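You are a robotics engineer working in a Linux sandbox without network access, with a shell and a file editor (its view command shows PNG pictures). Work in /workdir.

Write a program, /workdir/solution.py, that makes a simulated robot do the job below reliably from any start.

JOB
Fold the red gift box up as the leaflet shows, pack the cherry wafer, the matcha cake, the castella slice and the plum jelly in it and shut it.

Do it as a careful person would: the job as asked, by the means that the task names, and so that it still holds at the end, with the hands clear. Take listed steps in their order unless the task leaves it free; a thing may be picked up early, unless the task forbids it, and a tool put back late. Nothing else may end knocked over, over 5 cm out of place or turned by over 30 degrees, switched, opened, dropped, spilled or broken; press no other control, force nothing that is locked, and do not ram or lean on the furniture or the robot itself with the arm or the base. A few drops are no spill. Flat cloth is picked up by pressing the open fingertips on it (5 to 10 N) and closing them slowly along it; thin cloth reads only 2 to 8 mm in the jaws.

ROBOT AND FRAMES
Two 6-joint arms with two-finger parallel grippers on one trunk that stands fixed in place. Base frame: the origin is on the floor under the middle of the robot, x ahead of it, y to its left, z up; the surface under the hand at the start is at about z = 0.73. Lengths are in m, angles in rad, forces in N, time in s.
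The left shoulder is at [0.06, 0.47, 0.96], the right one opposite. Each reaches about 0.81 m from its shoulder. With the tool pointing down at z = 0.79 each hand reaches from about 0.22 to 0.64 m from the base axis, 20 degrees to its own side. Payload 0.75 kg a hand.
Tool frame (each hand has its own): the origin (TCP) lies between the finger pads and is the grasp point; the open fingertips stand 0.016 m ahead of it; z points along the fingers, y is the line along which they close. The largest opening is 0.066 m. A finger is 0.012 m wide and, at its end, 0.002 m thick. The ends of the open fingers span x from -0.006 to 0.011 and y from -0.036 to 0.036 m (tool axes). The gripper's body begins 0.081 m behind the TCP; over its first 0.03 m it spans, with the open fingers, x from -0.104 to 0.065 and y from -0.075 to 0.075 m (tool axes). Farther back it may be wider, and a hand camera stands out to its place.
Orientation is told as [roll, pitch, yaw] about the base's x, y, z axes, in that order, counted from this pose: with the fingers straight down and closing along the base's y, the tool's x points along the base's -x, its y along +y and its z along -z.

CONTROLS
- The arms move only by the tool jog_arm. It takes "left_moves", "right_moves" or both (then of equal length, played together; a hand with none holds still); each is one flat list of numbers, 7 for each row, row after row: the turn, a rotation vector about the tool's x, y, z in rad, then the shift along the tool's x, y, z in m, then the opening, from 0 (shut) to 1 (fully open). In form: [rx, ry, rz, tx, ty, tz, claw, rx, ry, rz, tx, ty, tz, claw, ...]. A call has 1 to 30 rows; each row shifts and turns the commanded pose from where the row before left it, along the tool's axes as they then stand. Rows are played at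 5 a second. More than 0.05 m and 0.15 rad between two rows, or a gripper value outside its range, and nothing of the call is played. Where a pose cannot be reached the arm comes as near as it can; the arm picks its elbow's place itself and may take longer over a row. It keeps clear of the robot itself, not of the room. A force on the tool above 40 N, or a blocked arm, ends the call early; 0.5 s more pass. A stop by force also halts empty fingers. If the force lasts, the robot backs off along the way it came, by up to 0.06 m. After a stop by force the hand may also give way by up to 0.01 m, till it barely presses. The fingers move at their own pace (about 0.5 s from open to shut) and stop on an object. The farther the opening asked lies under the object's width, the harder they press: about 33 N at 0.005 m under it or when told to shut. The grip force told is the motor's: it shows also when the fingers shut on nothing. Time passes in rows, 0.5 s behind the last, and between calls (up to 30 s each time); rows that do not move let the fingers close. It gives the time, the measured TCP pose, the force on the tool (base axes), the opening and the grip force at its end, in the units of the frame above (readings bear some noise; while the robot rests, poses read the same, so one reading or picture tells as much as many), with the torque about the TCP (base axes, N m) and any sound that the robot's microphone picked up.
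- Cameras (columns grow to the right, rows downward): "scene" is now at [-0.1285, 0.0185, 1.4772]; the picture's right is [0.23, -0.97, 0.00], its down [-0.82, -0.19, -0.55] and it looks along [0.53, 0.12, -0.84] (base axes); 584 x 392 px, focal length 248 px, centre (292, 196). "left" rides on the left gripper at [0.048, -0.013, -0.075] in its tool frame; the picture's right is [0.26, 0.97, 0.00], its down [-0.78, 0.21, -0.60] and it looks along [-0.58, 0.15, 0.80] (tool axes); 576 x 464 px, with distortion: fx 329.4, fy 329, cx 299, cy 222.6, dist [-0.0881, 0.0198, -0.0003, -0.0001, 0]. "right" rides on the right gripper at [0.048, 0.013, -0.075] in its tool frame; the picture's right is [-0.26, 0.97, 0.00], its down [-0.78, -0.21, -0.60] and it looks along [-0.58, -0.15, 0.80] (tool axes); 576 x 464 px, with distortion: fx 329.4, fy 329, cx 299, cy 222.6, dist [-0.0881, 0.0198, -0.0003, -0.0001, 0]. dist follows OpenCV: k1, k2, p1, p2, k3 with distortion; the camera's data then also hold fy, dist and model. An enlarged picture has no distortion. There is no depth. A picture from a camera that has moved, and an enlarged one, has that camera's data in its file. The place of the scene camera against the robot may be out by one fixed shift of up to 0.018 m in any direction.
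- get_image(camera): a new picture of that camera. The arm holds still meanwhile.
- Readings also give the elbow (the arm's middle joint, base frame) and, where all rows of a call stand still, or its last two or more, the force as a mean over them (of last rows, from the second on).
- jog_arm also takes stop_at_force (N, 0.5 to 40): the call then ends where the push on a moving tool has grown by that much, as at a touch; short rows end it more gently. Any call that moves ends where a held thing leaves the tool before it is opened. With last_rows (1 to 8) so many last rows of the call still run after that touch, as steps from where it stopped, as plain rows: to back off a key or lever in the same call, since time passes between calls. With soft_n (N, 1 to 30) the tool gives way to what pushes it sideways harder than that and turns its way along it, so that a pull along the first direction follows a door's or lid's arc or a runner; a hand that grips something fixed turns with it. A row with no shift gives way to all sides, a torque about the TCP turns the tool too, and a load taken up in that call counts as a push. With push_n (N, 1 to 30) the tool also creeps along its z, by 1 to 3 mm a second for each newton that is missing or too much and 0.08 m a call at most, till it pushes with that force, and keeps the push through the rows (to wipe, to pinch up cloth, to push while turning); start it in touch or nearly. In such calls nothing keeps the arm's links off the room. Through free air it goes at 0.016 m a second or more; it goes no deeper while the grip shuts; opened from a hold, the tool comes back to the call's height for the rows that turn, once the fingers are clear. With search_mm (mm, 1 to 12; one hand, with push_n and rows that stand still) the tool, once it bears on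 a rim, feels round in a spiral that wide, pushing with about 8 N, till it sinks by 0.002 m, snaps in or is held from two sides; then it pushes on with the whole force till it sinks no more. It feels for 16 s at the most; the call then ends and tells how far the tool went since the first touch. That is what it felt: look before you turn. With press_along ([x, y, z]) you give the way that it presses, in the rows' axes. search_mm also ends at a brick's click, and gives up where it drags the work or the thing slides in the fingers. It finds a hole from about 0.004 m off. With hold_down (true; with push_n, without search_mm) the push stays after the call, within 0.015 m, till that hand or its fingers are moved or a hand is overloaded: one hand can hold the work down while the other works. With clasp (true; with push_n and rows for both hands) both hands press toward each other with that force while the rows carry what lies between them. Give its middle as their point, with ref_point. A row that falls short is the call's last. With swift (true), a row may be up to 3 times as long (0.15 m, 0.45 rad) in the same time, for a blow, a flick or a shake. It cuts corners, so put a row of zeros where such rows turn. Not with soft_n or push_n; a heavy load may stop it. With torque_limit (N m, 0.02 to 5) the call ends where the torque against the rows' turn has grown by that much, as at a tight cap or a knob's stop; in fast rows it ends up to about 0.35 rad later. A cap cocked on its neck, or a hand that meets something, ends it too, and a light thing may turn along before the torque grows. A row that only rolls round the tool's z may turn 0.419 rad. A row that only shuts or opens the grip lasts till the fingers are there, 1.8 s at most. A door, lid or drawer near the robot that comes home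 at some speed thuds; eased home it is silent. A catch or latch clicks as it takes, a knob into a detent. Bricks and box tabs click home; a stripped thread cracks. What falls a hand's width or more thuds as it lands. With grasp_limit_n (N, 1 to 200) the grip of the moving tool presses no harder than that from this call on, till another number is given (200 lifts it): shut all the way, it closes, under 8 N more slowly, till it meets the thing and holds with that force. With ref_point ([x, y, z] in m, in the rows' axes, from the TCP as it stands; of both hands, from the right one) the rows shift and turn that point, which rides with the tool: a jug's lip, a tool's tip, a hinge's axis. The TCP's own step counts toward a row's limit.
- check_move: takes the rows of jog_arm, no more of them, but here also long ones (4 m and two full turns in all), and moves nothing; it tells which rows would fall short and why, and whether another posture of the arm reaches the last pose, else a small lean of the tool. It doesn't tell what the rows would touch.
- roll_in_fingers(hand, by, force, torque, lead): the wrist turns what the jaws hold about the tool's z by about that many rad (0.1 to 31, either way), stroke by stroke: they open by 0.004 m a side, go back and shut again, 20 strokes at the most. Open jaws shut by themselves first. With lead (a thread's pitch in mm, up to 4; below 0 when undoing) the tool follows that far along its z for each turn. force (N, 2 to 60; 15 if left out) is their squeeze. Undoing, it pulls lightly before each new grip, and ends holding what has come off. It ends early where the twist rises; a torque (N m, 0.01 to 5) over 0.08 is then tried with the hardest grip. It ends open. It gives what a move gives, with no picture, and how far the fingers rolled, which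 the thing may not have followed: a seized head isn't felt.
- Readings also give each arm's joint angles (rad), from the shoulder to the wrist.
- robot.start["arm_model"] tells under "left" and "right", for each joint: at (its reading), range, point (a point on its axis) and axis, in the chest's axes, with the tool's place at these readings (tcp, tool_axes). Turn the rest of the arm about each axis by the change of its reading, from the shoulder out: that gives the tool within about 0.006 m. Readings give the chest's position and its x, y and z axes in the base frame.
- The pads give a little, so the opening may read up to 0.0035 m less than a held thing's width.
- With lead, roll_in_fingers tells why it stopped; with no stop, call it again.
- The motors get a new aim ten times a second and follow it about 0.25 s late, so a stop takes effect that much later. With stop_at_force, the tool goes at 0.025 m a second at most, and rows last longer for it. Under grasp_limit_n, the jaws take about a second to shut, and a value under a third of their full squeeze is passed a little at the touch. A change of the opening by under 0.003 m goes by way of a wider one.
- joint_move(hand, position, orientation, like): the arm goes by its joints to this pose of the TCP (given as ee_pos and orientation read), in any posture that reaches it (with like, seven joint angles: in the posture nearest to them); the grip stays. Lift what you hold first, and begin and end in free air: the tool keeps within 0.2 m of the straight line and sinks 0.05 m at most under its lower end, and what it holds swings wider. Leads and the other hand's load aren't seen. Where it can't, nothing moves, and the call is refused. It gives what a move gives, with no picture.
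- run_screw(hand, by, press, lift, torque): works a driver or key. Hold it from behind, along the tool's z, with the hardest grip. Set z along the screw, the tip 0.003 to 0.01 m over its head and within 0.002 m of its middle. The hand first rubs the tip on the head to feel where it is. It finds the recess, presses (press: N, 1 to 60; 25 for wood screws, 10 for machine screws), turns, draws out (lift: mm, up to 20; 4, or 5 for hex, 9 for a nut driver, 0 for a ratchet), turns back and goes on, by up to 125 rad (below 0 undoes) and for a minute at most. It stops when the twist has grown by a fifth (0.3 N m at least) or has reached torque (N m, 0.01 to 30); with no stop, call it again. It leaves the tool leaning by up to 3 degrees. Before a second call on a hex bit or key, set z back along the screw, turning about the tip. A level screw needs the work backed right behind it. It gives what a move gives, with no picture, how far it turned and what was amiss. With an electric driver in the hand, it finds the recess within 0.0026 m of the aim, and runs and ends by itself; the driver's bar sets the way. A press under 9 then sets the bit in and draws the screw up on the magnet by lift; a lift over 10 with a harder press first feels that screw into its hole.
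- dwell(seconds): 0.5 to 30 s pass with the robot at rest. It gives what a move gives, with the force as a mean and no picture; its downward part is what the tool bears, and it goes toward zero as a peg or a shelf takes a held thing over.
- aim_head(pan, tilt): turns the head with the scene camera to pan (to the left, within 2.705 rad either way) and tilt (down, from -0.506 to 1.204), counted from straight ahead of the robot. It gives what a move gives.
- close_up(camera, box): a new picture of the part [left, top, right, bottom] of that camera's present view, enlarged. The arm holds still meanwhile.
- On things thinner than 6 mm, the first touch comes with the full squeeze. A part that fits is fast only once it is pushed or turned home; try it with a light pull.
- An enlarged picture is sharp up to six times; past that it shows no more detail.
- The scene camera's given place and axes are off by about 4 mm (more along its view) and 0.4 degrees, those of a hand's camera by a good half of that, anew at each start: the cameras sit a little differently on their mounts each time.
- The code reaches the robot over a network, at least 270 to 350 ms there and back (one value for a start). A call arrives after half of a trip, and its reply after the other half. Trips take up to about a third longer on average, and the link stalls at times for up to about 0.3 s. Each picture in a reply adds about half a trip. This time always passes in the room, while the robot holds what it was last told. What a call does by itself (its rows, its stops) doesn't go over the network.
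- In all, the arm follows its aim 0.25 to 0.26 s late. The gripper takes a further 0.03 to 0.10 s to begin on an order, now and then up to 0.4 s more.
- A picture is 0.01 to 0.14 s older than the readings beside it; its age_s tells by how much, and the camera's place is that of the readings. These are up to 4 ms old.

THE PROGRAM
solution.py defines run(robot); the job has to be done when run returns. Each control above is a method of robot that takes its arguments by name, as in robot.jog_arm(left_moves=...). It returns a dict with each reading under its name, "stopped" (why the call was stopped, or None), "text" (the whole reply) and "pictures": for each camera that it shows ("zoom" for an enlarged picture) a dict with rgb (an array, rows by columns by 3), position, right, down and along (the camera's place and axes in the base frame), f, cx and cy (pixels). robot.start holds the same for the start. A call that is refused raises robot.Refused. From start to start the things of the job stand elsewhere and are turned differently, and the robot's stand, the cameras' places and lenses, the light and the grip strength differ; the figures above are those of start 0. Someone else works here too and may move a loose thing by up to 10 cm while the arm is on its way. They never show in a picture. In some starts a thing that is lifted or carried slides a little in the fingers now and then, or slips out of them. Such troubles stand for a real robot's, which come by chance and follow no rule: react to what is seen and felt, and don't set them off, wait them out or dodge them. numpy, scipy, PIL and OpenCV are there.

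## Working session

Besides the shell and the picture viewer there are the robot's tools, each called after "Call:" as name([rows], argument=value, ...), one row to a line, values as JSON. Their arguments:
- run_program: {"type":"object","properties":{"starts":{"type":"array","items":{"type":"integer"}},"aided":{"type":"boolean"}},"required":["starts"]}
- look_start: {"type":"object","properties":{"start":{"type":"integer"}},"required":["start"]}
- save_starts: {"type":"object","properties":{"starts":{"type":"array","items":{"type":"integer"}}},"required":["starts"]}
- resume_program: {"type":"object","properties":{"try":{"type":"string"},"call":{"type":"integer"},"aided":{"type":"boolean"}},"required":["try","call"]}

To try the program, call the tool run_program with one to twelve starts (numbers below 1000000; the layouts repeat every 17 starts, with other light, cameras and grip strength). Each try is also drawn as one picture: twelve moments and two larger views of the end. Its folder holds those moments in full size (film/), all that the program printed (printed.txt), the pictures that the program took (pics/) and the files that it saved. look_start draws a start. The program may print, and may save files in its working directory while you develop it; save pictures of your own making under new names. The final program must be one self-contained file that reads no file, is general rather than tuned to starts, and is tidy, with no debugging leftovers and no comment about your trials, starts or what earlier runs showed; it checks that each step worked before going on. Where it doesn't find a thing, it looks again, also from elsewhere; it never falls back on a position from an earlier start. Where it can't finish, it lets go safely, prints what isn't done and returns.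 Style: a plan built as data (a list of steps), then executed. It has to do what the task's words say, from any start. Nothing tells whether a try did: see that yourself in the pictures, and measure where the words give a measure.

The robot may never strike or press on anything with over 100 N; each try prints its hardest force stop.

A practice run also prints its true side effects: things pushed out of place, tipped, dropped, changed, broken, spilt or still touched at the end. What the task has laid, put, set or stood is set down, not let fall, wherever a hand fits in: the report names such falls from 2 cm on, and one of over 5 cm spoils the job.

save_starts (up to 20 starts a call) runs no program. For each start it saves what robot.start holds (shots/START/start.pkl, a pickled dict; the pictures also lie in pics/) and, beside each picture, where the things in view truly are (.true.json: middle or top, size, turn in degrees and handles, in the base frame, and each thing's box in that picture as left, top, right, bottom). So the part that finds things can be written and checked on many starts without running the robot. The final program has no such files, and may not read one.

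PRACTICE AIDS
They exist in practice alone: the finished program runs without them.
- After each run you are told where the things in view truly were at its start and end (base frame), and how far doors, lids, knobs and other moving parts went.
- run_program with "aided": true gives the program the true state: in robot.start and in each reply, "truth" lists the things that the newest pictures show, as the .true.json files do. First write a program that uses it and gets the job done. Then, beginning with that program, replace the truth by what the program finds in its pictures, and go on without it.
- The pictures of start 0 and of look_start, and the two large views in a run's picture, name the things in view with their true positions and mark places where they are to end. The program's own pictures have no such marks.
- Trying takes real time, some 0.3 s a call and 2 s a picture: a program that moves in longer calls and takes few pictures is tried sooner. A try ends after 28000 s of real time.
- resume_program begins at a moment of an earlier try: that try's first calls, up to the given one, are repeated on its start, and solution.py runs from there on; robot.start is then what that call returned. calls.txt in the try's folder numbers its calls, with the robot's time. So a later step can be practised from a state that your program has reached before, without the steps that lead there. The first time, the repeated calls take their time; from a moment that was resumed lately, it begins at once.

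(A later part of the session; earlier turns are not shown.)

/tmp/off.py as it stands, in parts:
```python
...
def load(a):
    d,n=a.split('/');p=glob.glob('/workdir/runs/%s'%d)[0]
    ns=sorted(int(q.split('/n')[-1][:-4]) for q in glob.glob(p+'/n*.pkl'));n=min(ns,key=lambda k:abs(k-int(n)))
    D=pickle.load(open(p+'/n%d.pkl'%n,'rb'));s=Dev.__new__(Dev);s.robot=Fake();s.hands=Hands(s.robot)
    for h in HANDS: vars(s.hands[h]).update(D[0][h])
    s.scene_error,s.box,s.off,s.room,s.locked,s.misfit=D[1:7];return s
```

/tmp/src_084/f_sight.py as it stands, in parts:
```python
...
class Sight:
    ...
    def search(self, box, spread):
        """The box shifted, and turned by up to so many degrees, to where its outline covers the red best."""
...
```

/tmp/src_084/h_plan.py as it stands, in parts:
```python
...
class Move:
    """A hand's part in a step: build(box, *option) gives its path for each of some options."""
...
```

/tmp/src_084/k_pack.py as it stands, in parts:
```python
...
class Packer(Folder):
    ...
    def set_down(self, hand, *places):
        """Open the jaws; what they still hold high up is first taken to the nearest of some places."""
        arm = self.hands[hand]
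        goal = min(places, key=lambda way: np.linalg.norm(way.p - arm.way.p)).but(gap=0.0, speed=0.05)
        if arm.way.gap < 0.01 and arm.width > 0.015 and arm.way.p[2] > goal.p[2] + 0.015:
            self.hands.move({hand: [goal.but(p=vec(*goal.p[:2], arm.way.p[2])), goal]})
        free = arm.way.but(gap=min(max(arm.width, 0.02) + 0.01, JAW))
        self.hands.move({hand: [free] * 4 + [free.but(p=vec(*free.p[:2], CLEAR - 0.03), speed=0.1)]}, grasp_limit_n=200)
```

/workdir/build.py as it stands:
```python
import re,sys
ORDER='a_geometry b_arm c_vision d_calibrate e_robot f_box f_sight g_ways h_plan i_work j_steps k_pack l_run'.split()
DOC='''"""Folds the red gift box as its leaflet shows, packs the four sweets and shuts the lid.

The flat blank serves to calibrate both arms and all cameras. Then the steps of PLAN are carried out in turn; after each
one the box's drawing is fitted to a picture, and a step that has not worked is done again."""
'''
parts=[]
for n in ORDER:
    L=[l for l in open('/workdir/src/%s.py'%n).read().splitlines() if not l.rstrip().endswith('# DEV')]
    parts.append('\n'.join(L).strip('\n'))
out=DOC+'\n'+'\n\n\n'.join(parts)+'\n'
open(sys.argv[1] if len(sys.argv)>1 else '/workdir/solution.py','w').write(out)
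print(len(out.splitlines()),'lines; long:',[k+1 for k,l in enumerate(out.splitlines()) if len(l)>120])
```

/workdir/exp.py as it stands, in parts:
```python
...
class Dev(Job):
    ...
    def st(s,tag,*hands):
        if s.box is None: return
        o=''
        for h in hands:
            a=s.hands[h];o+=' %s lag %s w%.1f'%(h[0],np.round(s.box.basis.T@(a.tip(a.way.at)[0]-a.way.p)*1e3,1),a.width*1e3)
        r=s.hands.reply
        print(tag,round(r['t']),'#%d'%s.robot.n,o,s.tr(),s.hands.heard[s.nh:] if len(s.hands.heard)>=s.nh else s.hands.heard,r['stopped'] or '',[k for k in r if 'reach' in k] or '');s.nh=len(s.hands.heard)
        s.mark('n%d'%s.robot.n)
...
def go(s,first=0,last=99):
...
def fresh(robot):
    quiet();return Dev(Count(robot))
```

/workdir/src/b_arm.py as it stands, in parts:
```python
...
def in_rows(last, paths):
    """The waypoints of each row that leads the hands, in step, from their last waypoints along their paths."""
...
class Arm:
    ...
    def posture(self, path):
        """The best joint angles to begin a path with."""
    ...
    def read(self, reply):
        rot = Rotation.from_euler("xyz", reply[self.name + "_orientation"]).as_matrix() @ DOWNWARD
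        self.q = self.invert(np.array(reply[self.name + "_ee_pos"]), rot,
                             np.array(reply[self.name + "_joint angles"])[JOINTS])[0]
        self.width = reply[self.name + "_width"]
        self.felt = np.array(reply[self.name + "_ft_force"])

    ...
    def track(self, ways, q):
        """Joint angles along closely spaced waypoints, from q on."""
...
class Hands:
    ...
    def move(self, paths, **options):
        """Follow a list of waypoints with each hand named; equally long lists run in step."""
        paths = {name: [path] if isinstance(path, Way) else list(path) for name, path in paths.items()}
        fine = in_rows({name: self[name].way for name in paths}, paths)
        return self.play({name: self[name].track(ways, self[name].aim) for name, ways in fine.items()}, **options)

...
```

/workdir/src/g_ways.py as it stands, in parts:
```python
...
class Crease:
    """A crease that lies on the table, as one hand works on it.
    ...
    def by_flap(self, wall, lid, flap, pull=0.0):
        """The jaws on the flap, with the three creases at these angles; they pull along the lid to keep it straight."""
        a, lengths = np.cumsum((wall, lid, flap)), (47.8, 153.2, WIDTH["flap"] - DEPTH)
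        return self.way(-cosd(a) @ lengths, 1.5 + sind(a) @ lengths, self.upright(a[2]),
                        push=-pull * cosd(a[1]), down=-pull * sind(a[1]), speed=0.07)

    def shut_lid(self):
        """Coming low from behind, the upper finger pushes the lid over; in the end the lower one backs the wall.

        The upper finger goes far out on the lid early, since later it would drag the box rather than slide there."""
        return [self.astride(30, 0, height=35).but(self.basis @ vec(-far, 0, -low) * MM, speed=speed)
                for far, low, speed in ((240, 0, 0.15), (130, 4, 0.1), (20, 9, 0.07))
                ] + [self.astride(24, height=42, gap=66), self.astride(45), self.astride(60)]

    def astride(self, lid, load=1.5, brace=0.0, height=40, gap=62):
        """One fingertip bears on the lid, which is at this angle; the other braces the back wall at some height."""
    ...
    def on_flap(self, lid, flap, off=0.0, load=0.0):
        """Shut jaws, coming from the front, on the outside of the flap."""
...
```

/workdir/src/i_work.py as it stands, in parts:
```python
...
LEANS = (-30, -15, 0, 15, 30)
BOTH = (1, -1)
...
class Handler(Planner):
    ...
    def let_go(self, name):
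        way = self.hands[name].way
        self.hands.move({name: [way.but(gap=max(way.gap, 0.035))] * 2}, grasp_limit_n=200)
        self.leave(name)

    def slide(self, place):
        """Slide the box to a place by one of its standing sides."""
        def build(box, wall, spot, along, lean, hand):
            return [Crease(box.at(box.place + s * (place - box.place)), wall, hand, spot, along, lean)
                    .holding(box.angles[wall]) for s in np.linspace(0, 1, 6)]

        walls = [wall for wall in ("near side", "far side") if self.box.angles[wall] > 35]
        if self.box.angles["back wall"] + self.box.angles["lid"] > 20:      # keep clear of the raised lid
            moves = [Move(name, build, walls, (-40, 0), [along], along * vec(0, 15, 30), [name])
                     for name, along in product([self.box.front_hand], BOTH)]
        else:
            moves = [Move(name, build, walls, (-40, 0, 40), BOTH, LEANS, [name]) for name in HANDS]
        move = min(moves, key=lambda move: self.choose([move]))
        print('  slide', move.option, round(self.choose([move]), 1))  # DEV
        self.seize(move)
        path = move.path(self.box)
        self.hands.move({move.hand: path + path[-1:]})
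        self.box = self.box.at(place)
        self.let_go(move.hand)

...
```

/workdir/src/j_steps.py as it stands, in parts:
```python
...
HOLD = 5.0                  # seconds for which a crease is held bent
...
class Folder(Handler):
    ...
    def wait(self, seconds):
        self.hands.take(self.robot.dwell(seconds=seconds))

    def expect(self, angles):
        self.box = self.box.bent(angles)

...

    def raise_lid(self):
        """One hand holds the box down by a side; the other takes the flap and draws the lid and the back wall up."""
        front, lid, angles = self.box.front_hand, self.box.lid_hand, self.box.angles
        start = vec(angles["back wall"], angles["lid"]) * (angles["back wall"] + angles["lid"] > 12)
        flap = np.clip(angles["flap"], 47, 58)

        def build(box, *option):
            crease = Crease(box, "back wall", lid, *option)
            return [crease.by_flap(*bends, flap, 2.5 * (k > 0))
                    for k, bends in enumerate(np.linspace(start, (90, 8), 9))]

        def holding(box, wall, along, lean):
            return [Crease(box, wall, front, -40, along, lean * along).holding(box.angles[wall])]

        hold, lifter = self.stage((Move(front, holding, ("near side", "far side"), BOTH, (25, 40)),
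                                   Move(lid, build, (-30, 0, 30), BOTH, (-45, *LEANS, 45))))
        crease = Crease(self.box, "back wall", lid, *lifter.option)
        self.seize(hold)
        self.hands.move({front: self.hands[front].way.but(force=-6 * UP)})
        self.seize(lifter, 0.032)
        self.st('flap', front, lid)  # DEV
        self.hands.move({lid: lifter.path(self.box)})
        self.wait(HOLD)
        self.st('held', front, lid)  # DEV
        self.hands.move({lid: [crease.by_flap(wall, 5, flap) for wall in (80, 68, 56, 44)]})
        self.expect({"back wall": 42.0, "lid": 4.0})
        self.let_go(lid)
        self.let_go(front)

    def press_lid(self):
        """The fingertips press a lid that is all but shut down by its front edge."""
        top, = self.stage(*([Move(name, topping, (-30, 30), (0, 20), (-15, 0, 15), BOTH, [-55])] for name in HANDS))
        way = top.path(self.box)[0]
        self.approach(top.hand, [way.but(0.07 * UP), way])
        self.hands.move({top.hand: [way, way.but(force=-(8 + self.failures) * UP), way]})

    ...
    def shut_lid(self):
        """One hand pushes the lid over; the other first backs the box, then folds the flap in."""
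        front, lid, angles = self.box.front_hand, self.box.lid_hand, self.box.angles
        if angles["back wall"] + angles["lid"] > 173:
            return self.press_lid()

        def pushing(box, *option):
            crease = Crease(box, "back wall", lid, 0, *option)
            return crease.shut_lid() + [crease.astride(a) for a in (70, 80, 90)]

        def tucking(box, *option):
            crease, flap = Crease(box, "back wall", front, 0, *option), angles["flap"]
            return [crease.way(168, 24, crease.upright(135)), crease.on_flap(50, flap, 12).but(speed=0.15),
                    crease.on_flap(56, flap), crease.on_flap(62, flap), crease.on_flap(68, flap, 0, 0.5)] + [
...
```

```bash
cd /tmp; cat off.py pic.py | head -60; cat > /tmp/t5.py <<'EOF'
import sys,time,json;sys.path.insert(0,'/tmp')
from off import *
class Stop(Exception): pass
class Dry(Dev):
    def seize(s,move,gap=0): 
        path=move.path(s.box);arm=s.hands[move.hand]
        try: arm.track(in_rows({move.hand:path[0]},{move.hand:path})[move.hand],arm.posture(path))
        except Trouble as e: print('   TRACK',e)
        raise Stop
    def slide(s,p):
        try: super().slide(p)
        except Stop: s.box=s.box.at(p)
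    def locate(s,*a): pass
    def stage(s,*t): super().stage(*t);raise Stop
for d in sys.argv[1:]:
    L=open('/workdir/runs/'+d+'/log.txt').read().splitlines()
    k=[l for l in L if l.startswith('== shut the lid')]
    if not k: continue
    n=int(re.search(r'#(\d+)',k[0]).group(1));s=load(d+'/%d'%n);s.__class__=Dry
    print('=====',d,np.round(s.box.place*(1,1,57.3),3))
    try: s.shut_lid()
    except Stop: pass
EOF
python3 t5.py $(cd /workdir/runs; ls -d 084_* 083_*)
```

```text
import sys,re;sys.path.insert(0,'/workdir')
from exp import *
class Fake:
    Refused=KeyError
    def __init__(s): s.start=pickle.load(open('/workdir/shots/0/start.pkl','rb'));s.n=0
def load(a):
    d,n=a.split('/');p=glob.glob('/workdir/runs/%s'%d)[0]
    ns=sorted(int(q.split('/n')[-1][:-4]) for q in glob.glob(p+'/n*.pkl'));n=min(ns,key=lambda k:abs(k-int(n)))
    D=pickle.load(open(p+'/n%d.pkl'%n,'rb'));s=Dev.__new__(Dev);s.robot=Fake();s.hands=Hands(s.robot)
    for h in HANDS: vars(s.hands[h]).update(D[0][h])
    s.scene_error,s.box,s.off,s.room,s.locked,s.misfit=D[1:7];return s
import sys,re,json;sys.path.insert(0,'/workdir');sys.path.insert(0,'/tmp')
from exp import *
from PIL import Image
from off import load
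def pic(f):
    d=json.load(open(f[:-4]+'.json'));d['rgb']=np.array(Image.open(f).convert('RGB'));return d
def scene(s,f):
    v=View(pic(f));v.place,v.rot=nudged(v.told,s.scene_error);return v
===== 083_start63 [  0.379   0.082 -25.65 ]
  staged 0.6 [('l', 1, 20), ('r', -1, 20)]
===== 083_start64 [  0.415  -0.021 -33.261]
  place 3.7 -> 0.2 [  0.4    -0.04  -25.002]
  slide ('near side', -40, 1, np.float64(0.0), 'left') 0.0
  staged 0.1 [('r', 1, 20), ('l', -1, 20)]
===== 083_start65 [  0.398  -0.025 -32.193]
  place 7.4 -> 0.2 [  0.38   -0.04  -15.001]
  slide ('near side', -40, 1, np.float64(0.0), 'right') 0.0
  staged 0.0 [('l', 1, 0), ('r', 1, -20)]
===== 083_start66 [  0.386  -0.019 -33.35 ]
  place 11.5 -> 0.3 [ 0.36 -0.02 -5.  ]
  slide ('far side', -40, 1, np.float64(15.0), 'right') 0.0
  staged 0.1 [('l', 1, 0), ('r', 1, -20)]
===== 083_start67 [  0.4    -0.014 -33.104]
  place 6.0 -> 0.2 [  0.4    -0.02  -15.001]
  slide ('far side', -40, 1, np.float64(15.0), 'right') 0.0
  staged 0.0 [('l', 1, 0), ('r', 1, -20)]
===== 083_start68 [  0.38   -0.04  -33.384]
  place 9.9 -> 0.2 [  0.36   -0.06  -15.001]
  slide ('far side', -40, 1, np.float64(0.0), 'right') 0.0
  staged 0.0 [('l', 1, 0), ('r', 1, -20)]
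===== 083_start73 [  0.38   -0.042 -33.547]
  place 13.1 -> 0.2 [  0.34   -0.04  -20.001]
  slide ('far side', -40, 1, np.float64(0.0), 'right') 0.0
  staged 0.0 [('l', 1, 0), ('r', -1, 20)]
===== 083_start75 [  0.475  -0.042 -32.879]
  place 50.8 -> 0.4 [ 0.36 -0.04 -5.  ]
  slide ('far side', -40, 1, np.float64(15.0), 'left') 0.0
  staged 0.1 [('r', 1, 0), ('l', 1, -20)]
===== 083_start76 [  0.44   -0.004 -35.054]
  place 70.5 -> 0.6 [  0.38   -0.08  -30.002]
  slide ('far side', -40, 1, np.float64(15.0), 'left') 0.0
  staged 0.4 [('r', 1, 20), ('l', -1, 20)]
===== 083_start77 [  0.457   0.045 -29.04 ]
  place 12.1 -> 0.2 [  0.42    0.04  -10.001]
  slide ('near side', -40, 1, np.float64(15.0), 'left') 0.1
  staged 0.0 [('r', 1, 0), ('l', 1, -20)]
===== 083_start79 [  0.413  -0.022 -32.573]
  place 21.3 -> 0.2 [  0.4    -0.    -15.001]
  slide ('near side', -40, 1, np.float64(0.0), 'left') 0.0
  staged 0.0 [('r', 1, 0), ('l', 1, -20)]
===== 084_start81 [  0.416   0.001 -32.837]
  place 6.3 -> 0.2 [  0.44   -0.02  -20.001]
  slide ('near side', -40, 1, np.float64(15.0), 'left') 0.0
  staged 0.1 [('r', 1, 20), ('l', 1, -20)]
===== 084_start82 [  0.419   0.001 -28.9  ]
  place 7.5 -> 0.2 [  0.4    -0.02  -15.001]
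  slide ('near side', -40, 1, np.float64(15.0), 'right') 0.0
  staged 0.1 [('l', 1, 0), ('r', 1, -20)]
===== 084_start83 [  0.376  -0.021 -34.66 ]
  place 12.4 -> 0.3 [ 0.34 -0.02  0.  ]
  slide ('far side', -40, 1, np.float64(15.0), 'right') 0.0
  staged 0.0 [('l', 1, -20), ('r', 1, -20)]
===== 084_start86 [  0.391   0.084 -24.657]
  place 1.4 -> 0.1 [  0.38    0.04  -15.001]
  slide ('near side', -40, 1, np.float64(15.0), 'right') 0.0
  staged 0.0 [('l', 1, 0), ('r', 1, -20)]
===== 084_start87 [  0.417   0.001 -28.676]
  place 10.7 -> 0.1 [  0.38   -0.    -15.001]
  slide ('far side', -40, 1, np.float64(15.0), 'right') 0.0
  staged 0.0 [('l', 1, 0), ('r', 1, -20)]
===== 084_start89 [  0.377   0.08  -26.019]
  place 4.6 -> 0.2 [0.38 0.1  5.  ]
  slide ('near side', -40, 1, np.float64(15.0), 'right') 0.0
  staged 0.0 [('l', 1, -20), ('r', 1, 0)]
===== 084_start90 [  0.36    0.061 -23.735]
  place 1.7 -> 0.2 [ 0.34  0.08 -5.  ]
  slide ('far side', -40, 1, np.float64(30.0), 'right') 0.5
  staged 0.0 [('l', 1, 0), ('r', 1, -20)]
===== 084_start91 [  0.398   0.084 -25.493]
  place 1.3 -> 0.2 [  0.38   -0.02  -15.001]
  slide ('far side', -40, 1, np.float64(30.0), 'right') 0.1
  staged 0.0 [('l', 1, 0), ('r', 1, -20)]
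===== 084_start92 [  0.482  -0.02  -34.229]
  place 63.7 -> 0.4 [ 0.38 -0.02  0.  ]
  slide ('near side', -40, 1, np.float64(15.0), 'left') 0.0
  staged 0.1 [('r', 1, 0), ('l', 1, -20)]
===== 084_start94 [  0.382   0.061 -24.06 ]
  staged 0.4 [('r', 1, 20), ('l', 1, -20)]
===== 084_start95 [  0.397   0.018 -28.51 ]
  place 6.8 -> 0.3 [  0.34   -0.06  -10.001]
  slide ('far side', -40, 1, np.float64(15.0), 'right') 0.0
  staged 0.0 [('l', 1, 0), ('r', -1, 0)]
===== 084_start96 [  0.438  -0.    -29.745]
  place 21.2 -> 0.2 [  0.4    -0.    -15.001]
  slide ('near side', -40, 1, np.float64(15.0), 'left') 0.0
  staged 0.0 [('r', 1, 0), ('l', 1, -20)]
```

```bash
cd /workdir/src; cat > /tmp/e85b.py <<'EOF'
import sys;sys.path.insert(0,'/tmp');from sub import sub
sub('i_work.py','''            moves = [Move(name, build, walls, (-40, 0), [along], along * vec(0, 15, 30), [name])
                     for name, along in product([self.box.front_hand], BOTH)]
''','''            name = self.box.front_hand
            moves = [Move(name, build, walls, (-40, 0), [k], (0, 15 * k, 30 * k), [name]) for k in BOTH]
''')
s=open('j_steps.py').read()
a=s.index('    def raise_lid(self):');b=s.index('    def press_lid(self):')
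s=s[:a]+'''    def lead_flap(self, start, top, end):
        """One hand holds the box down by a side; the other takes the flap and leads it to one pose, then to another.

        A pose is the angles of the back wall, the lid and the flap."""
        front, lid = self.box.front_hand, self.box.lid_hand

        def build(box, *option):
            crease = Crease(box, "back wall", lid, *option)
            return [crease.by_flap(*pose, 2.5 * (k > 0)) for k, pose in enumerate(np.linspace(start, top, 9))]

        def holding(box, wall, along, lean):
            return [Crease(box, wall, front, -40, along, lean * along).holding(box.angles[wall])]

        hold, lifter = self.stage((Move(front, holding, ("near side", "far side"), BOTH, (25, 40)),
                                   Move(lid, build, (-30, 0, 30), BOTH, (-45, *LEANS, 45))))
        crease = Crease(self.box, "back wall", lid, *lifter.option)
        self.seize(hold)
        self.hands.move({front: self.hands[front].way.but(force=-6 * UP)})
        self.seize(lifter, 0.032)
        self.st('flap', front, lid)  # DEV
        self.hands.move({lid: lifter.path(self.box)})
        self.wait(HOLD)
        self.st('held', front, lid)  # DEV
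        self.hands.move({lid: [crease.by_flap(*pose) for pose in np.linspace(top, end, 5)[1:]]})
        self.expect(dict(zip(("back wall", "lid", "flap"), end)))
        self.let_go(lid)
        self.let_go(front)

    def raise_lid(self):
        """Draw the lid and the back wall up by the flap."""
        angles = self.box.angles
        start = vec(angles["back wall"], angles["lid"]) * (angles["back wall"] + angles["lid"] > 12)
        flap = np.clip(angles["flap"], 47, 58)
        self.lead_flap((*start, flap), (90, 8, flap), (43, 4, flap))

'''+s[b:]
open('j_steps.py','w').write(s)
sub('j_steps.py','''        if angles["back wall"] + angles["lid"] > 173:
            return self.press_lid()
''','''        wall, bend = angles["back wall"], angles["lid"]
        if wall + bend > 173:
            return self.press_lid()
        if angles["flap"] < 38 and self.failures % 2:       # it has been pressed flat, and would not fold in
            return self.lead_flap((wall, bend, angles["flap"]), (wall, 12, 95), (wall, 0.8 * bend, 55))
''')
sub('k_pack.py','''        if arm.way.gap < 0.01 and arm.width > 0.015 and arm.way.p[2] > goal.p[2] + 0.015:
            self.hands.move({hand: [goal.but(p=vec(*goal.p[:2], arm.way.p[2])), goal]})
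''','''        if arm.way.gap < 0.01 and arm.way.p[2] > goal.p[2] + 0.015:
            self.wait(2.0)          # jaws that have lost their sweet take a while to shut
            if arm.width > 0.015:
                self.hands.move({hand: [goal.but(p=vec(*goal.p[:2], arm.way.p[2])), goal]})
''')
EOF
python3 /tmp/e85b.py; cd /workdir; grep -n "FAULT" -B3 -A6 runs/084_start87/log.txt | cut -c1-260 | tail -32; cat > /tmp/t6.py <<'EOF'
exec(open('/tmp/t5.py').read().split('for d in')[0])
for a in sys.argv[1:]:
    s=load(a);s.__class__=Dry;s.failures=1
    print('=====',a,np.round(s.box.place*(1,1,57.3),3),[round(s.box.angles[k]) for k in ('back wall','lid','flap')])
    try: s.shut_lid()
    except Stop: pass
EOF
cd /tmp; python3 t6.py 084_start89/606 084_start86/653 084_start89/634
```

```text
153-    sink 0.01 [-0.6  0.9  0.2] [-2.2  0.8 -1.2]
154-    sink 0.0 [-0.6  0.9  0.8] [-2.3  1.7 -0.2]
155-grip 1334 #464  l lag [ 0.3  1.5 -1.8] w51.5 box [0.385, -0.047, 0.731] 8 tilt 0; cherry [0.368, 0.54, 0.743] -72 tilt 0; wall top 93.7; Rlid wing 96.8; inner wall 85.4; Llid wing 98.4   
156:FAULT stopped in row 9 (left hand): the held thing left the tool; the commanded pose is now the measured one
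157:FAULT stopped in row 1 (left hand): the force on the tool passed its limit at 41 N (the readings are from after the stop); the commanded pose is now the measured one
158-LOC [390. -48.   8.] mis 0.000 err [-0.5  0.5 -0.2] iw 85+6
159-  packed? cherry wafer 0.01 [-37.  19.   0.]
160-Could not yet pack the cherry wafer: a move ended early (stopped in row 1 (left hand): the force on the tool passed its limit at 41 N (the readings are from after the stop); the commanded pose is now the measured one).
161-== pack the cherry wafer 1352 #475  box [0.385, -0.047, 0.731] 8 tilt 0; cherry [0.365, 0.536, 0.743] -67 tilt 0; Llid wing 98.4; wall top 93.7; Rlid wing 96.8; inner wall 85.4   
162-  staged 0.0 [('l', -1, 20)]
163-  sweet cherry wafer 0.77 0.89 [-2. -1.  0.]
--
180-    sink 0.01 [ 0.6  1.  -0.1] [ 0.4 -0.8  0.3]
181-    sink 0.0 [ 0.6  1.  -0.3] [-0.8 -1.3 -1.1]
182-grip 1441 #516  r lag [-2.2 -2.4 -2.2] w39.3 box [0.384, -0.047, 0.731] 8 tilt 0; matcha [0.522, -0.269, 0.743] 93 tilt 0; wall top 93.7; inner wall 85.4   
183:FAULT stopped in row 9 (right hand): the held thing left the tool; the commanded pose is now the measured one
184-LOC [388. -48.   8.] mis 0.001 err [-1.3  0.4 -0.2] iw 85+6
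185-  packed? matcha cake 0.0 [-51. -39.   0.]
186-Could not yet pack the matcha cake: a move ended early (stopped in row 9 (right hand): the held thing left the tool; the commanded pose is now the measured one).
187-== pack the matcha cake 1459 #526  box [0.384, -0.047, 0.731] 8 tilt 0; matcha [0.512, -0.26, 0.743] 86 tilt 0; Llid wing 98.4; wall top 93.7; inner wall 85.4   
188-  staged 0.0 [('r', -1, 0)]
189-  sweet matcha cake 0.74 0.92 [-3.  2.  0.]
===== 084_start89/606 [0.386 0.082 2.315] [49, 56, 14]
  staged 0.0 [('r', 'near side', -1, 25), ('l', 0, 1, 30)]
===== 084_start86/653 [  0.379   0.043 -16.634] [51, 53, 31]
  staged 0.0 [('r', 'far side', 1, 25), ('l', 0, 1, 30)]
===== 084_start89/634 [0.389 0.082 2.174] [49, 57, 15]
  staged 0.0 [('r', 'near side', -1, 25), ('l', 30, 1, 30)]
```

```bash
cd /workdir/runs/084_start87; sed -n 462,470p calls.txt | cut -c1-700; ls | head -30; cat printed.txt | head; sed -n 143,156p log.txt | cut -c1-200
```

```text
462 1330.1 s jog_arm
463 1331.2 s jog_arm
464 1334.3 s jog_arm
465 1336.9 s jog_arm
466 1340.7 s jog_arm
467 1341.8 s jog_arm
468 1343.3 s jog_arm
469 1344.9 s jog_arm
470 1350.3 s jog_arm
calls.txt
film
film.png
log.txt
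n106.pkl
n109.pkl
n123.pkl
n126.pkl
n135.pkl
n138.pkl
n144.pkl
n146.pkl
n148.pkl
n149.pkl
n150.pkl
n156.pkl
n162.pkl
n164.pkl
n166.pkl
n168.pkl
n170.pkl
n172.pkl
n173.pkl
n174.pkl
n180.pkl
n197.pkl
n200.pkl
n205.pkl
n213.pkl
n216.pkl
  staged 0.0 [('r', 'near side', 0, 1, 0), ('l', 0, 1, -20)]
tipped 1273 #436  r lag [0.9 0.3 0.1] w1.8 box [0.38, -0.054, 0.739] 7 tilt 4; inner wall 85.3; wall top 93.8   
scoop 1280 #439  l lag [-2.3 -1.6 -0.2] w3.4 box [0.379, -0.051, 0.733] 7 tilt 0; lid flap 38.9; lid 2.2; inner wall 85.4; wall top 93.8; Llid wing 98.4   
free 1305 #447  l lag [-1.2 -1.5  1.1] w34.6 box [0.385, -0.047, 0.731] 8 tilt 0; lid flap 48.8; Llid wing 98.4   
LOC [390. -48.   8.] mis 0.001 err [-0.3  0.5 -0.2] iw 85+6 *flap 49+0
== pack the cherry wafer 1308 #450  box [0.385, -0.047, 0.731] 8 tilt 0; Llid wing 98.4; wall top 93.7; Rlid wing 96.8; inner wall 85.4   
  staged 0.0 [('l', 1, -20)]
  sweet cherry wafer 0.76 0.9 [-3. -2.  0.]
    sink 0.034 [-0.6  0.9 -1.8] [ 0.3 -0.5 -2.7]
    sink 0.022 [-0.6  0.9 -0.4] [-0.4  0.6 -1.2]
    sink 0.01 [-0.6  0.9  0.2] [-2.2  0.8 -1.2]
    sink 0.0 [-0.6  0.9  0.8] [-2.3  1.7 -0.2]
grip 1334 #464  l lag [ 0.3  1.5 -1.8] w51.5 box [0.385, -0.047, 0.731] 8 tilt 0; cherry [0.368, 0.54, 0.743] -72 tilt 0; wall top 93.7; Rlid wing 96.8; inner wall 85.4; Llid wing 98.4   
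FAULT stopped in row 9 (left hand): the held thing left the tool; the commanded pose is now the measured one
```

```bash
cd /workdir; cat >> exp.py <<'EOF'
class Flat(Dev):
    def tuck_flap(s,behind,ahead):
        if s.failures: return super().tuck_flap(behind,ahead)
        for lid,flap,load,brace in TUCK:
            s.hands.move({behind.hand:behind.astride(lid-4,brace=brace),ahead.hand:ahead.on_flap(lid,62,0,0)});s.st('tuck FORCED',behind.hand,ahead.hand)
class Jam(Dev):
    def tuck_flap(s,behind,ahead):
        if not s.failures:
            f=ahead.on_flap;n=[0]
            def g(lid,flap,off,load):
                n[0]+=1
                return f(lid,min(flap,86),off,min(load,2.5)) if n[0]<=6 else f(lid,flap,off,load)
            ahead.on_flap=g
        return super().tuck_flap(behind,ahead)
EOF
cat > solution.py <<'EOF'
import sys,os;sys.path.insert(0,'/workdir')
from exp import *
def run(robot):
    s=fresh(robot);k=int(os.getcwd().split('start')[-1])
    s.__class__={102:Flat,110:Flat,105:Jam,109:Jam}.get(k,Dev)
    go(s)
EOF
cat /tmp/stub.py; cd /tmp; python3 t2.py 084_start86 2>&1 | tail -8; cd /workdir; python3 build.py /tmp/built.py; python3 -c "
import ast;ast.parse(open('/tmp/built.py').read())"; python3 - <<'EOF'
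import sys;sys.path.insert(0,'/tmp')
from off import *
s=load('084_start86/630');c=Crease(s.box,'back wall','left',0,1,0)
for w in c.shut_lid()+[c.astride(a) for a in (64,70,76,80,90)]+[c.astride(76,brace=2.5)]:
    up=c.basis.T@(w.p-c.origin)*1e3; lo=c.basis.T@(w.p+w.rot@(w.at*(1,-1,1)-w.at)-c.origin)*1e3
    print(np.round(up),np.round(lo),np.round(c.basis.T@w.force,1),np.round(c.basis.T@w.rot[:,2],2),w.gap)
EOF
```

```text
import sys,os;sys.path.insert(0,'/workdir')
from exp import *
DROPS={54:{'castella slice':(82,20,0),'plum jelly':(30,-95,0)},
       62:{'matcha cake':(-100,10,0),'castella slice':(36,-70,0)}}
def run(robot):
    s=fresh(robot);s.drops=DROPS.get(int(os.getcwd().split('start')[-1]))
    go(s)
  place 29.6 -> 0.4 [  0.4     0.08  -25.002]
   go [  0.4     0.08  -25.002] brush 0.0
  staged 0.0 [('r', 'far side', -1, 25), ('l', -30, 1, 15)]
shut the lid
  place 2.4 -> 0.1 [  0.38    0.04  -15.001]
   go [  0.38    0.04  -15.001] brush 0.0
  staged 0.0 [('l', 1, 0), ('r', 1, -20)]
17.00052046775818
2448 lines; long: []
[-217.   -0.   92.] [-242.   -0.   35.] [0. 0. 0.] [ 0.92  0.   -0.4 ] 0.062
[-107.    0.   88.] [-132.    0.   31.] [0. 0. 0.] [ 0.92  0.   -0.4 ] 0.062
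[ 3. -0. 83.] [-22.  -0.  26.] [0. 0. 0.] [ 0.92  0.   -0.4 ] 0.062
[ 22.   0. 103.] [-2. -0. 42.] [ 1.4  0.  -0.6] [ 0.93 -0.   -0.37] 0.066
[37. -0. 88.] [-2. -0. 40.] [ 1.1  0.  -1.1] [ 0.78 -0.   -0.63] 0.062
[47.  0. 78.] [-2. -0. 40.] [ 0.8 -0.  -1.3] [ 0.61 -0.   -0.79] 0.062
[49.  0. 75.] [-2. -0. 40.] [ 0.7  0.  -1.3] [ 0.56 -0.   -0.83] 0.062
[52.  0. 70.] [-2. -0. 40.] [ 0.5  0.  -1.4] [ 0.48 -0.   -0.88] 0.062
[55.  0. 65.] [-2. -0. 40.] [ 0.4 -0.  -1.5] [ 0.4  -0.   -0.92] 0.062
[56.  0. 61.] [-2.  0. 40.] [ 0.3 -0.  -1.5] [ 0.34 -0.   -0.94] 0.062
[59.  0. 51.] [-2. -0. 40.] [ 0.   0.  -1.5] [ 0.17 -0.   -0.98] 0.062
[55.  0. 65.] [-2. -0. 40.] [ 2.9 -0.  -1.5] [ 0.4  -0.   -0.92] 0.062
```

Call:
run_program(starts=[102,103,105,106,107,108,109,110,111,112,114,118], aided=true)

```text
start 102: the program ran to its end; ended at 1843 s after 705 calls; force stops 0; side effects: none; picture: runs/085_start102/film.png
truly, at the start (base frame, m): red gift box middle [0.409, -0.128, 0.731], turned 7.0 degrees; cherry wafer middle [0.332, 0.405, 0.743], turned -75.0 degrees; red gift box inside top [0.409, -0.127, 0.733], turned 7.0 degrees; matcha cake middle [0.465, -0.408, 0.743], turned 78.0 degrees; castella slice middle [0.43, 0.426, 0.743], turned -80.0 degrees; plum jelly middle [0.366, -0.395, 0.743], turned 87.0 degrees; red gift box lid middle [0.385, 0.077, 0.731], turned to 0.0 degrees (shut 90.0, open 0.0); red gift box left front ear middle [0.306, -0.248, 0.731], turned to -0.0 degrees (shut 90.0, open 0.0); red gift box left lid wing middle [0.28, 0.068, 0.731], turned to 0.0 degrees (shut 90.0, open 0.0); red gift box front wall middle [0.421, -0.233, 0.731], turned to -0.0 degrees (shut 90.0, open 0.0); red gift box wall top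 middle [0.424, -0.261, 0.731], turned to -0.0 degrees (shut 90.0, open 0.0); red gift box lid flap middle [0.374, 0.172, 0.731], turned to 0.0 degrees (shut 90.0, open 0.0); red gift box left side middle [0.294, -0.142, 0.731], turned to 0.0 degrees (shut 90.0, open 0.0); red gift box inner wall middle [0.427, -0.287, 0.731], turned to -0.0 degrees (shut 90.0, open 0.0); red gift box back wall middle [0.397, -0.023, 0.731], turned to -0.0 degrees (shut 90.0, open 0.0); red gift box left back ear middle [0.282, -0.037, 0.731], turned to 0.0 degrees (shut 90.0, open 0.0)
truly, at the end (base frame, m): red gift box middle [0.346, -0.047, 0.731], turned -18.0 degrees; cherry wafer middle [0.322, -0.005, 0.742], turned -20.0 degrees; red gift box inside top [0.346, -0.045, 0.733], turned -18.0 degrees; matcha cake middle [0.301, -0.063, 0.742], turned -20.0 degrees; castella slice middle [0.392, -0.029, 0.742], turned -19.0 degrees; black sweets tray middle [0.381, 0.415, 0.737], turned -78.0 degrees; brown sweets tray middle [0.415, -0.401, 0.737], turned 82.0 degrees; red gift box wall top middle [0.321, -0.122, 0.779], turned to 93.3 degrees (shut 90.0, open 0.0); red gift box front wall middle [0.32, -0.125, 0.756], turned to 89.4 degrees (shut 90.0, open 0.0); red gift box inner wall middle [0.322, -0.118, 0.755], turned to 85.8 degrees (shut 90.0, open 0.0); red gift box lid flap middle [0.324, -0.114, 0.753], turned to 84.8 degrees (shut 90.0, open 0.0); red gift box right side middle [0.433, -0.076, 0.756], turned to 89.7 degrees (shut 90.0, open 0.0); red gift box right lid wing middle [0.428, -0.069, 0.758], turned to 96.2 degrees (shut 90.0, open 0.0); red gift box lid middle [0.348, -0.04, 0.776], turned to 94.9 degrees (shut 90.0, open 0.0)
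truly, parts that move: red gift box lid turns from 90 (shut) to 0 (open) degrees: 0 at the start, -2.5 to 94.9 on the way, 94.9 at the end; red gift box left front ear turns from 90 (shut) to 0 (open) degrees: -0 at the start, -63.2 to 145.6 on the way, 89.6 at the end; red gift box left lid wing turns from 90 (shut) to 0 (open) degrees: 0 at the start, 0 to 165 on the way, 95.2 at the end; red gift box front wall turns from 90 (shut) to 0 (open) degrees: -0 at the start, -1.1 to 90.4 on the way, 89.4 at the end; red gift box wall top turns from 90 (shut) to 0 (open) degrees: -0 at the start, -0.1 to 97.8 on the way, 93.3 at the end; red gift box lid flap turns from 90 (shut) to 0 (open) degrees: 0 at the start, 0 to 118.7 on the way, 84.8 at the end; red gift box left side turns from 90 (shut) to 0 (open) degrees: 0 at the start, -0.2 to 156 on the way, 90 at the end; red gift box inner wall turns from 90 (shut) to 0 (open) degrees: -0 at the start, -0 to 104.6 on the way, 85.8 at the end

start 103: the program ran to its end; ended at 1666 s after 616 calls; force stops 0; side effects: none; picture: runs/085_start103/film.png
truly, at the start (base frame, m): red gift box middle [0.452, -0.024, 0.731], turned 13.0 degrees; cherry wafer middle [0.396, 0.444, 0.743], turned -32.0 degrees; red gift box inside top [0.452, -0.023, 0.733], turned 13.0 degrees; matcha cake middle [0.349, -0.32, 0.743], turned 177.0 degrees; castella slice middle [0.454, 0.525, 0.743], turned -37.0 degrees; plum jelly middle [0.351, -0.42, 0.743], turned -174.0 degrees; red gift box lid middle [0.407, 0.177, 0.731], turned to 0.0 degrees (shut 90.0, open 0.0); red gift box lid flap middle [0.386, 0.27, 0.731], turned to 0.0 degrees (shut 90.0, open 0.0); red gift box left lid wing middle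 [0.303, 0.157, 0.731], turned to 0.0 degrees (shut 90.0, open 0.0); red gift box back wall middle [0.429, 0.079, 0.731], turned to -0.0 degrees (shut 90.0, open 0.0); red gift box right lid wing middle [0.509, 0.203, 0.731], turned to 0.0 degrees (shut 90.0, open 0.0); red gift box left back ear middle [0.317, 0.053, 0.731], turned to 0.0 degrees (shut 90.0, open 0.0); red gift box left side middle [0.34, -0.05, 0.731], turned to 0.0 degrees (shut 90.0, open 0.0); red gift box right back ear middle [0.542, 0.104, 0.731], turned to 0.0 degrees (shut 90.0, open 0.0); red gift box left front ear middle [0.363, -0.155, 0.731], turned to -0.0 degrees (shut 90.0, open 0.0); red gift box front wall middle [0.476, -0.128, 0.731], turned to -0.0 degrees (shut 90.0, open 0.0)
truly, at the end (base frame, m): red gift box middle [0.395, 0.063, 0.731], turned -24.0 degrees; cherry wafer middle [0.374, 0.108, 0.742], turned -22.0 degrees; matcha cake middle [0.35, 0.049, 0.742], turned 157.0 degrees; castella slice middle [0.44, 0.076, 0.742], turned -23.0 degrees; brown sweets tray middle [0.35, -0.374, 0.737], turned -179.0 degrees; black sweets tray middle [0.425, 0.485, 0.737], turned -35.0 degrees; red gift box left back ear middle [0.368, 0.161, 0.756], turned to 89.4 degrees (shut 90.0, open 0.0); red gift box back wall middle [0.429, 0.138, 0.756], turned to 87.5 degrees (shut 90.0, open 0.0); red gift box left lid wing middle [0.319, 0.101, 0.758], turned to 95.0 degrees (shut 90.0, open 0.0); red gift box left side middle [0.311, 0.099, 0.756], turned to 89.7 degrees (shut 90.0, open 0.0); red gift box lid middle [0.398, 0.069, 0.776], turned to 94.9 degrees (shut 90.0, open 0.0); red gift box right back ear middle [0.486, 0.109, 0.755], turned to 89.4 degrees (shut 90.0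, open 0.0)
truly, parts that move: red gift box lid turns from 90 (shut) to 0 (open) degrees: 0 at the start, -1.9 to 95 on the way, 94.9 at the end; red gift box lid flap turns from 90 (shut) to 0 (open) degrees: 0 at the start, 0 to 94.2 on the way, 84.6 at the end; red gift box left lid wing turns from 90 (shut) to 0 (open) degrees: 0 at the start, 0 to 165.6 on the way, 95 at the end; red gift box back wall turns from 90 (shut) to 0 (open) degrees: -0 at the start, -7.7 to 90.7 on the way, 87.5 at the end; red gift box right lid wing turns from 90 (shut) to 0 (open) degrees: 0 at the start, 0 to 157.6 on the way, 93.6 at the end; red gift box left back ear turns from 90 (shut) to 0 (open) degrees: 0 at the start, -59.2 to 156.6 on the way, 89.4 at the end; red gift box left side turns from 90 (shut) to 0 (open) degrees: 0 at the start, -0.2 to 154.9 on the way, 89.7 at the end; red gift box right back ear turns from 90 (shut) to 0 (open) degrees: 0 at the start, -64.3 to 156.4 on the way, 89.4 at the end

start 105: the program ran to its end; ended at 1731 s after 654 calls; force stops 0; side effects: none; picture: runs/085_start105/film.png
truly, at the start (base frame, m): red gift box middle [0.495, -0.038, 0.731], turned 12.0 degrees; cherry wafer middle [0.364, 0.458, 0.743], turned 179.0 degrees; red gift box inside top [0.495, -0.036, 0.733], turned 12.0 degrees; matcha cake middle [0.445, -0.398, 0.743], turned 171.0 degrees; castella slice middle [0.357, 0.359, 0.743], turned 174.0 degrees; plum jelly middle [0.437, -0.497, 0.743], turned -180.0 degrees; red gift box left front ear middle [0.404, -0.167, 0.731], turned to -0.0 degrees (shut 90.0, open 0.0); red gift box inner wall middle [0.528, -0.194, 0.731], turned to -0.0 degrees (shut 90.0, open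 0.0); red gift box wall top middle [0.522, -0.168, 0.731], turned to -0.0 degrees (shut 90.0, open 0.0); red gift box front wall middle [0.517, -0.141, 0.731], turned to -0.0 degrees (shut 90.0, open 0.0); red gift box left side middle [0.382, -0.062, 0.731], turned to 0.0 degrees (shut 90.0, open 0.0); brown sweets tray middle [0.441, -0.448, 0.737], turned 175.0 degrees; red gift box left lid wing middle [0.348, 0.145, 0.731], turned to 0.0 degrees (shut 90.0, open 0.0); red gift box left back ear middle [0.36, 0.041, 0.731], turned to 0.0 degrees (shut 90.0, open 0.0); red gift box right front ear middle [0.63, -0.119, 0.731], turned to -0.0 degrees (shut 90.0, open 0.0); red gift box right side middle [0.608, -0.014, 0.731], turned to 0.0 degrees (shut 90.0, open 0.0)
truly, at the end (base frame, m): red gift box middle [0.388, -0.008, 0.731], turned -17.0 degrees; cherry wafer middle [0.364, 0.033, 0.742], turned 163.0 degrees; matcha cake middle [0.34, -0.027, 0.742], turned 165.0 degrees; castella slice middle [0.433, 0.011, 0.742], turned 162.0 degrees; black sweets tray middle [0.36, 0.408, 0.737], turned 176.0 degrees; brown sweets tray middle [0.441, -0.448, 0.737], turned 175.0 degrees; red gift box left back ear middle [0.348, 0.086, 0.756], turned to 89.4 degrees (shut 90.0, open 0.0); red gift box wall top middle [0.365, -0.083, 0.779], turned to 93.6 degrees (shut 90.0, open 0.0); red gift box front wall middle [0.364, -0.086, 0.756], turned to 89.4 degrees (shut 90.0, open 0.0); red gift box inner wall middle [0.366, -0.08, 0.755], turned to 86.1 degrees (shut 90.0, open 0.0); red gift box lid flap middle [0.367, -0.075, 0.753], turned to 84.1 degrees (shut 90.0, open 0.0); red gift box back wall middle [0.411, 0.071, 0.756], turned to 87.5 degrees (shut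 90.0, open 0.0)
truly, parts that move: red gift box left front ear turns from 90 (shut) to 0 (open) degrees: -0 at the start, -55.2 to 145 on the way, 89.6 at the end; red gift box inner wall turns from 90 (shut) to 0 (open) degrees: -0 at the start, -0 to 104.7 on the way, 86.1 at the end; red gift box wall top turns from 90 (shut) to 0 (open) degrees: -0 at the start, -0.3 to 97.9 on the way, 93.6 at the end; red gift box front wall turns from 90 (shut) to 0 (open) degrees: -0 at the start, -0.3 to 90.5 on the way, 89.4 at the end; red gift box left side turns from 90 (shut) to 0 (open) degrees: 0 at the start, -0.2 to 153.7 on the way, 89.7 at the end; red gift box left lid wing turns from 90 (shut) to 0 (open) degrees: 0 at the start, 0 to 165.3 on the way, 95.8 at the end; red gift box left back ear turns from 90 (shut) to 0 (open) degrees: 0 at the start, -55.2 to 156.7 on the way, 89.4 at the end; red gift box right front ear turns from 90 (shut) to 0 (open) degrees: -0 at the start, -66 to 146.1 on the way, 89.6 at the end

start 106: the program ran to its end; ended at 1586 s after 588 calls; force stops 0; side effects: none; picture: runs/085_start106/film.png
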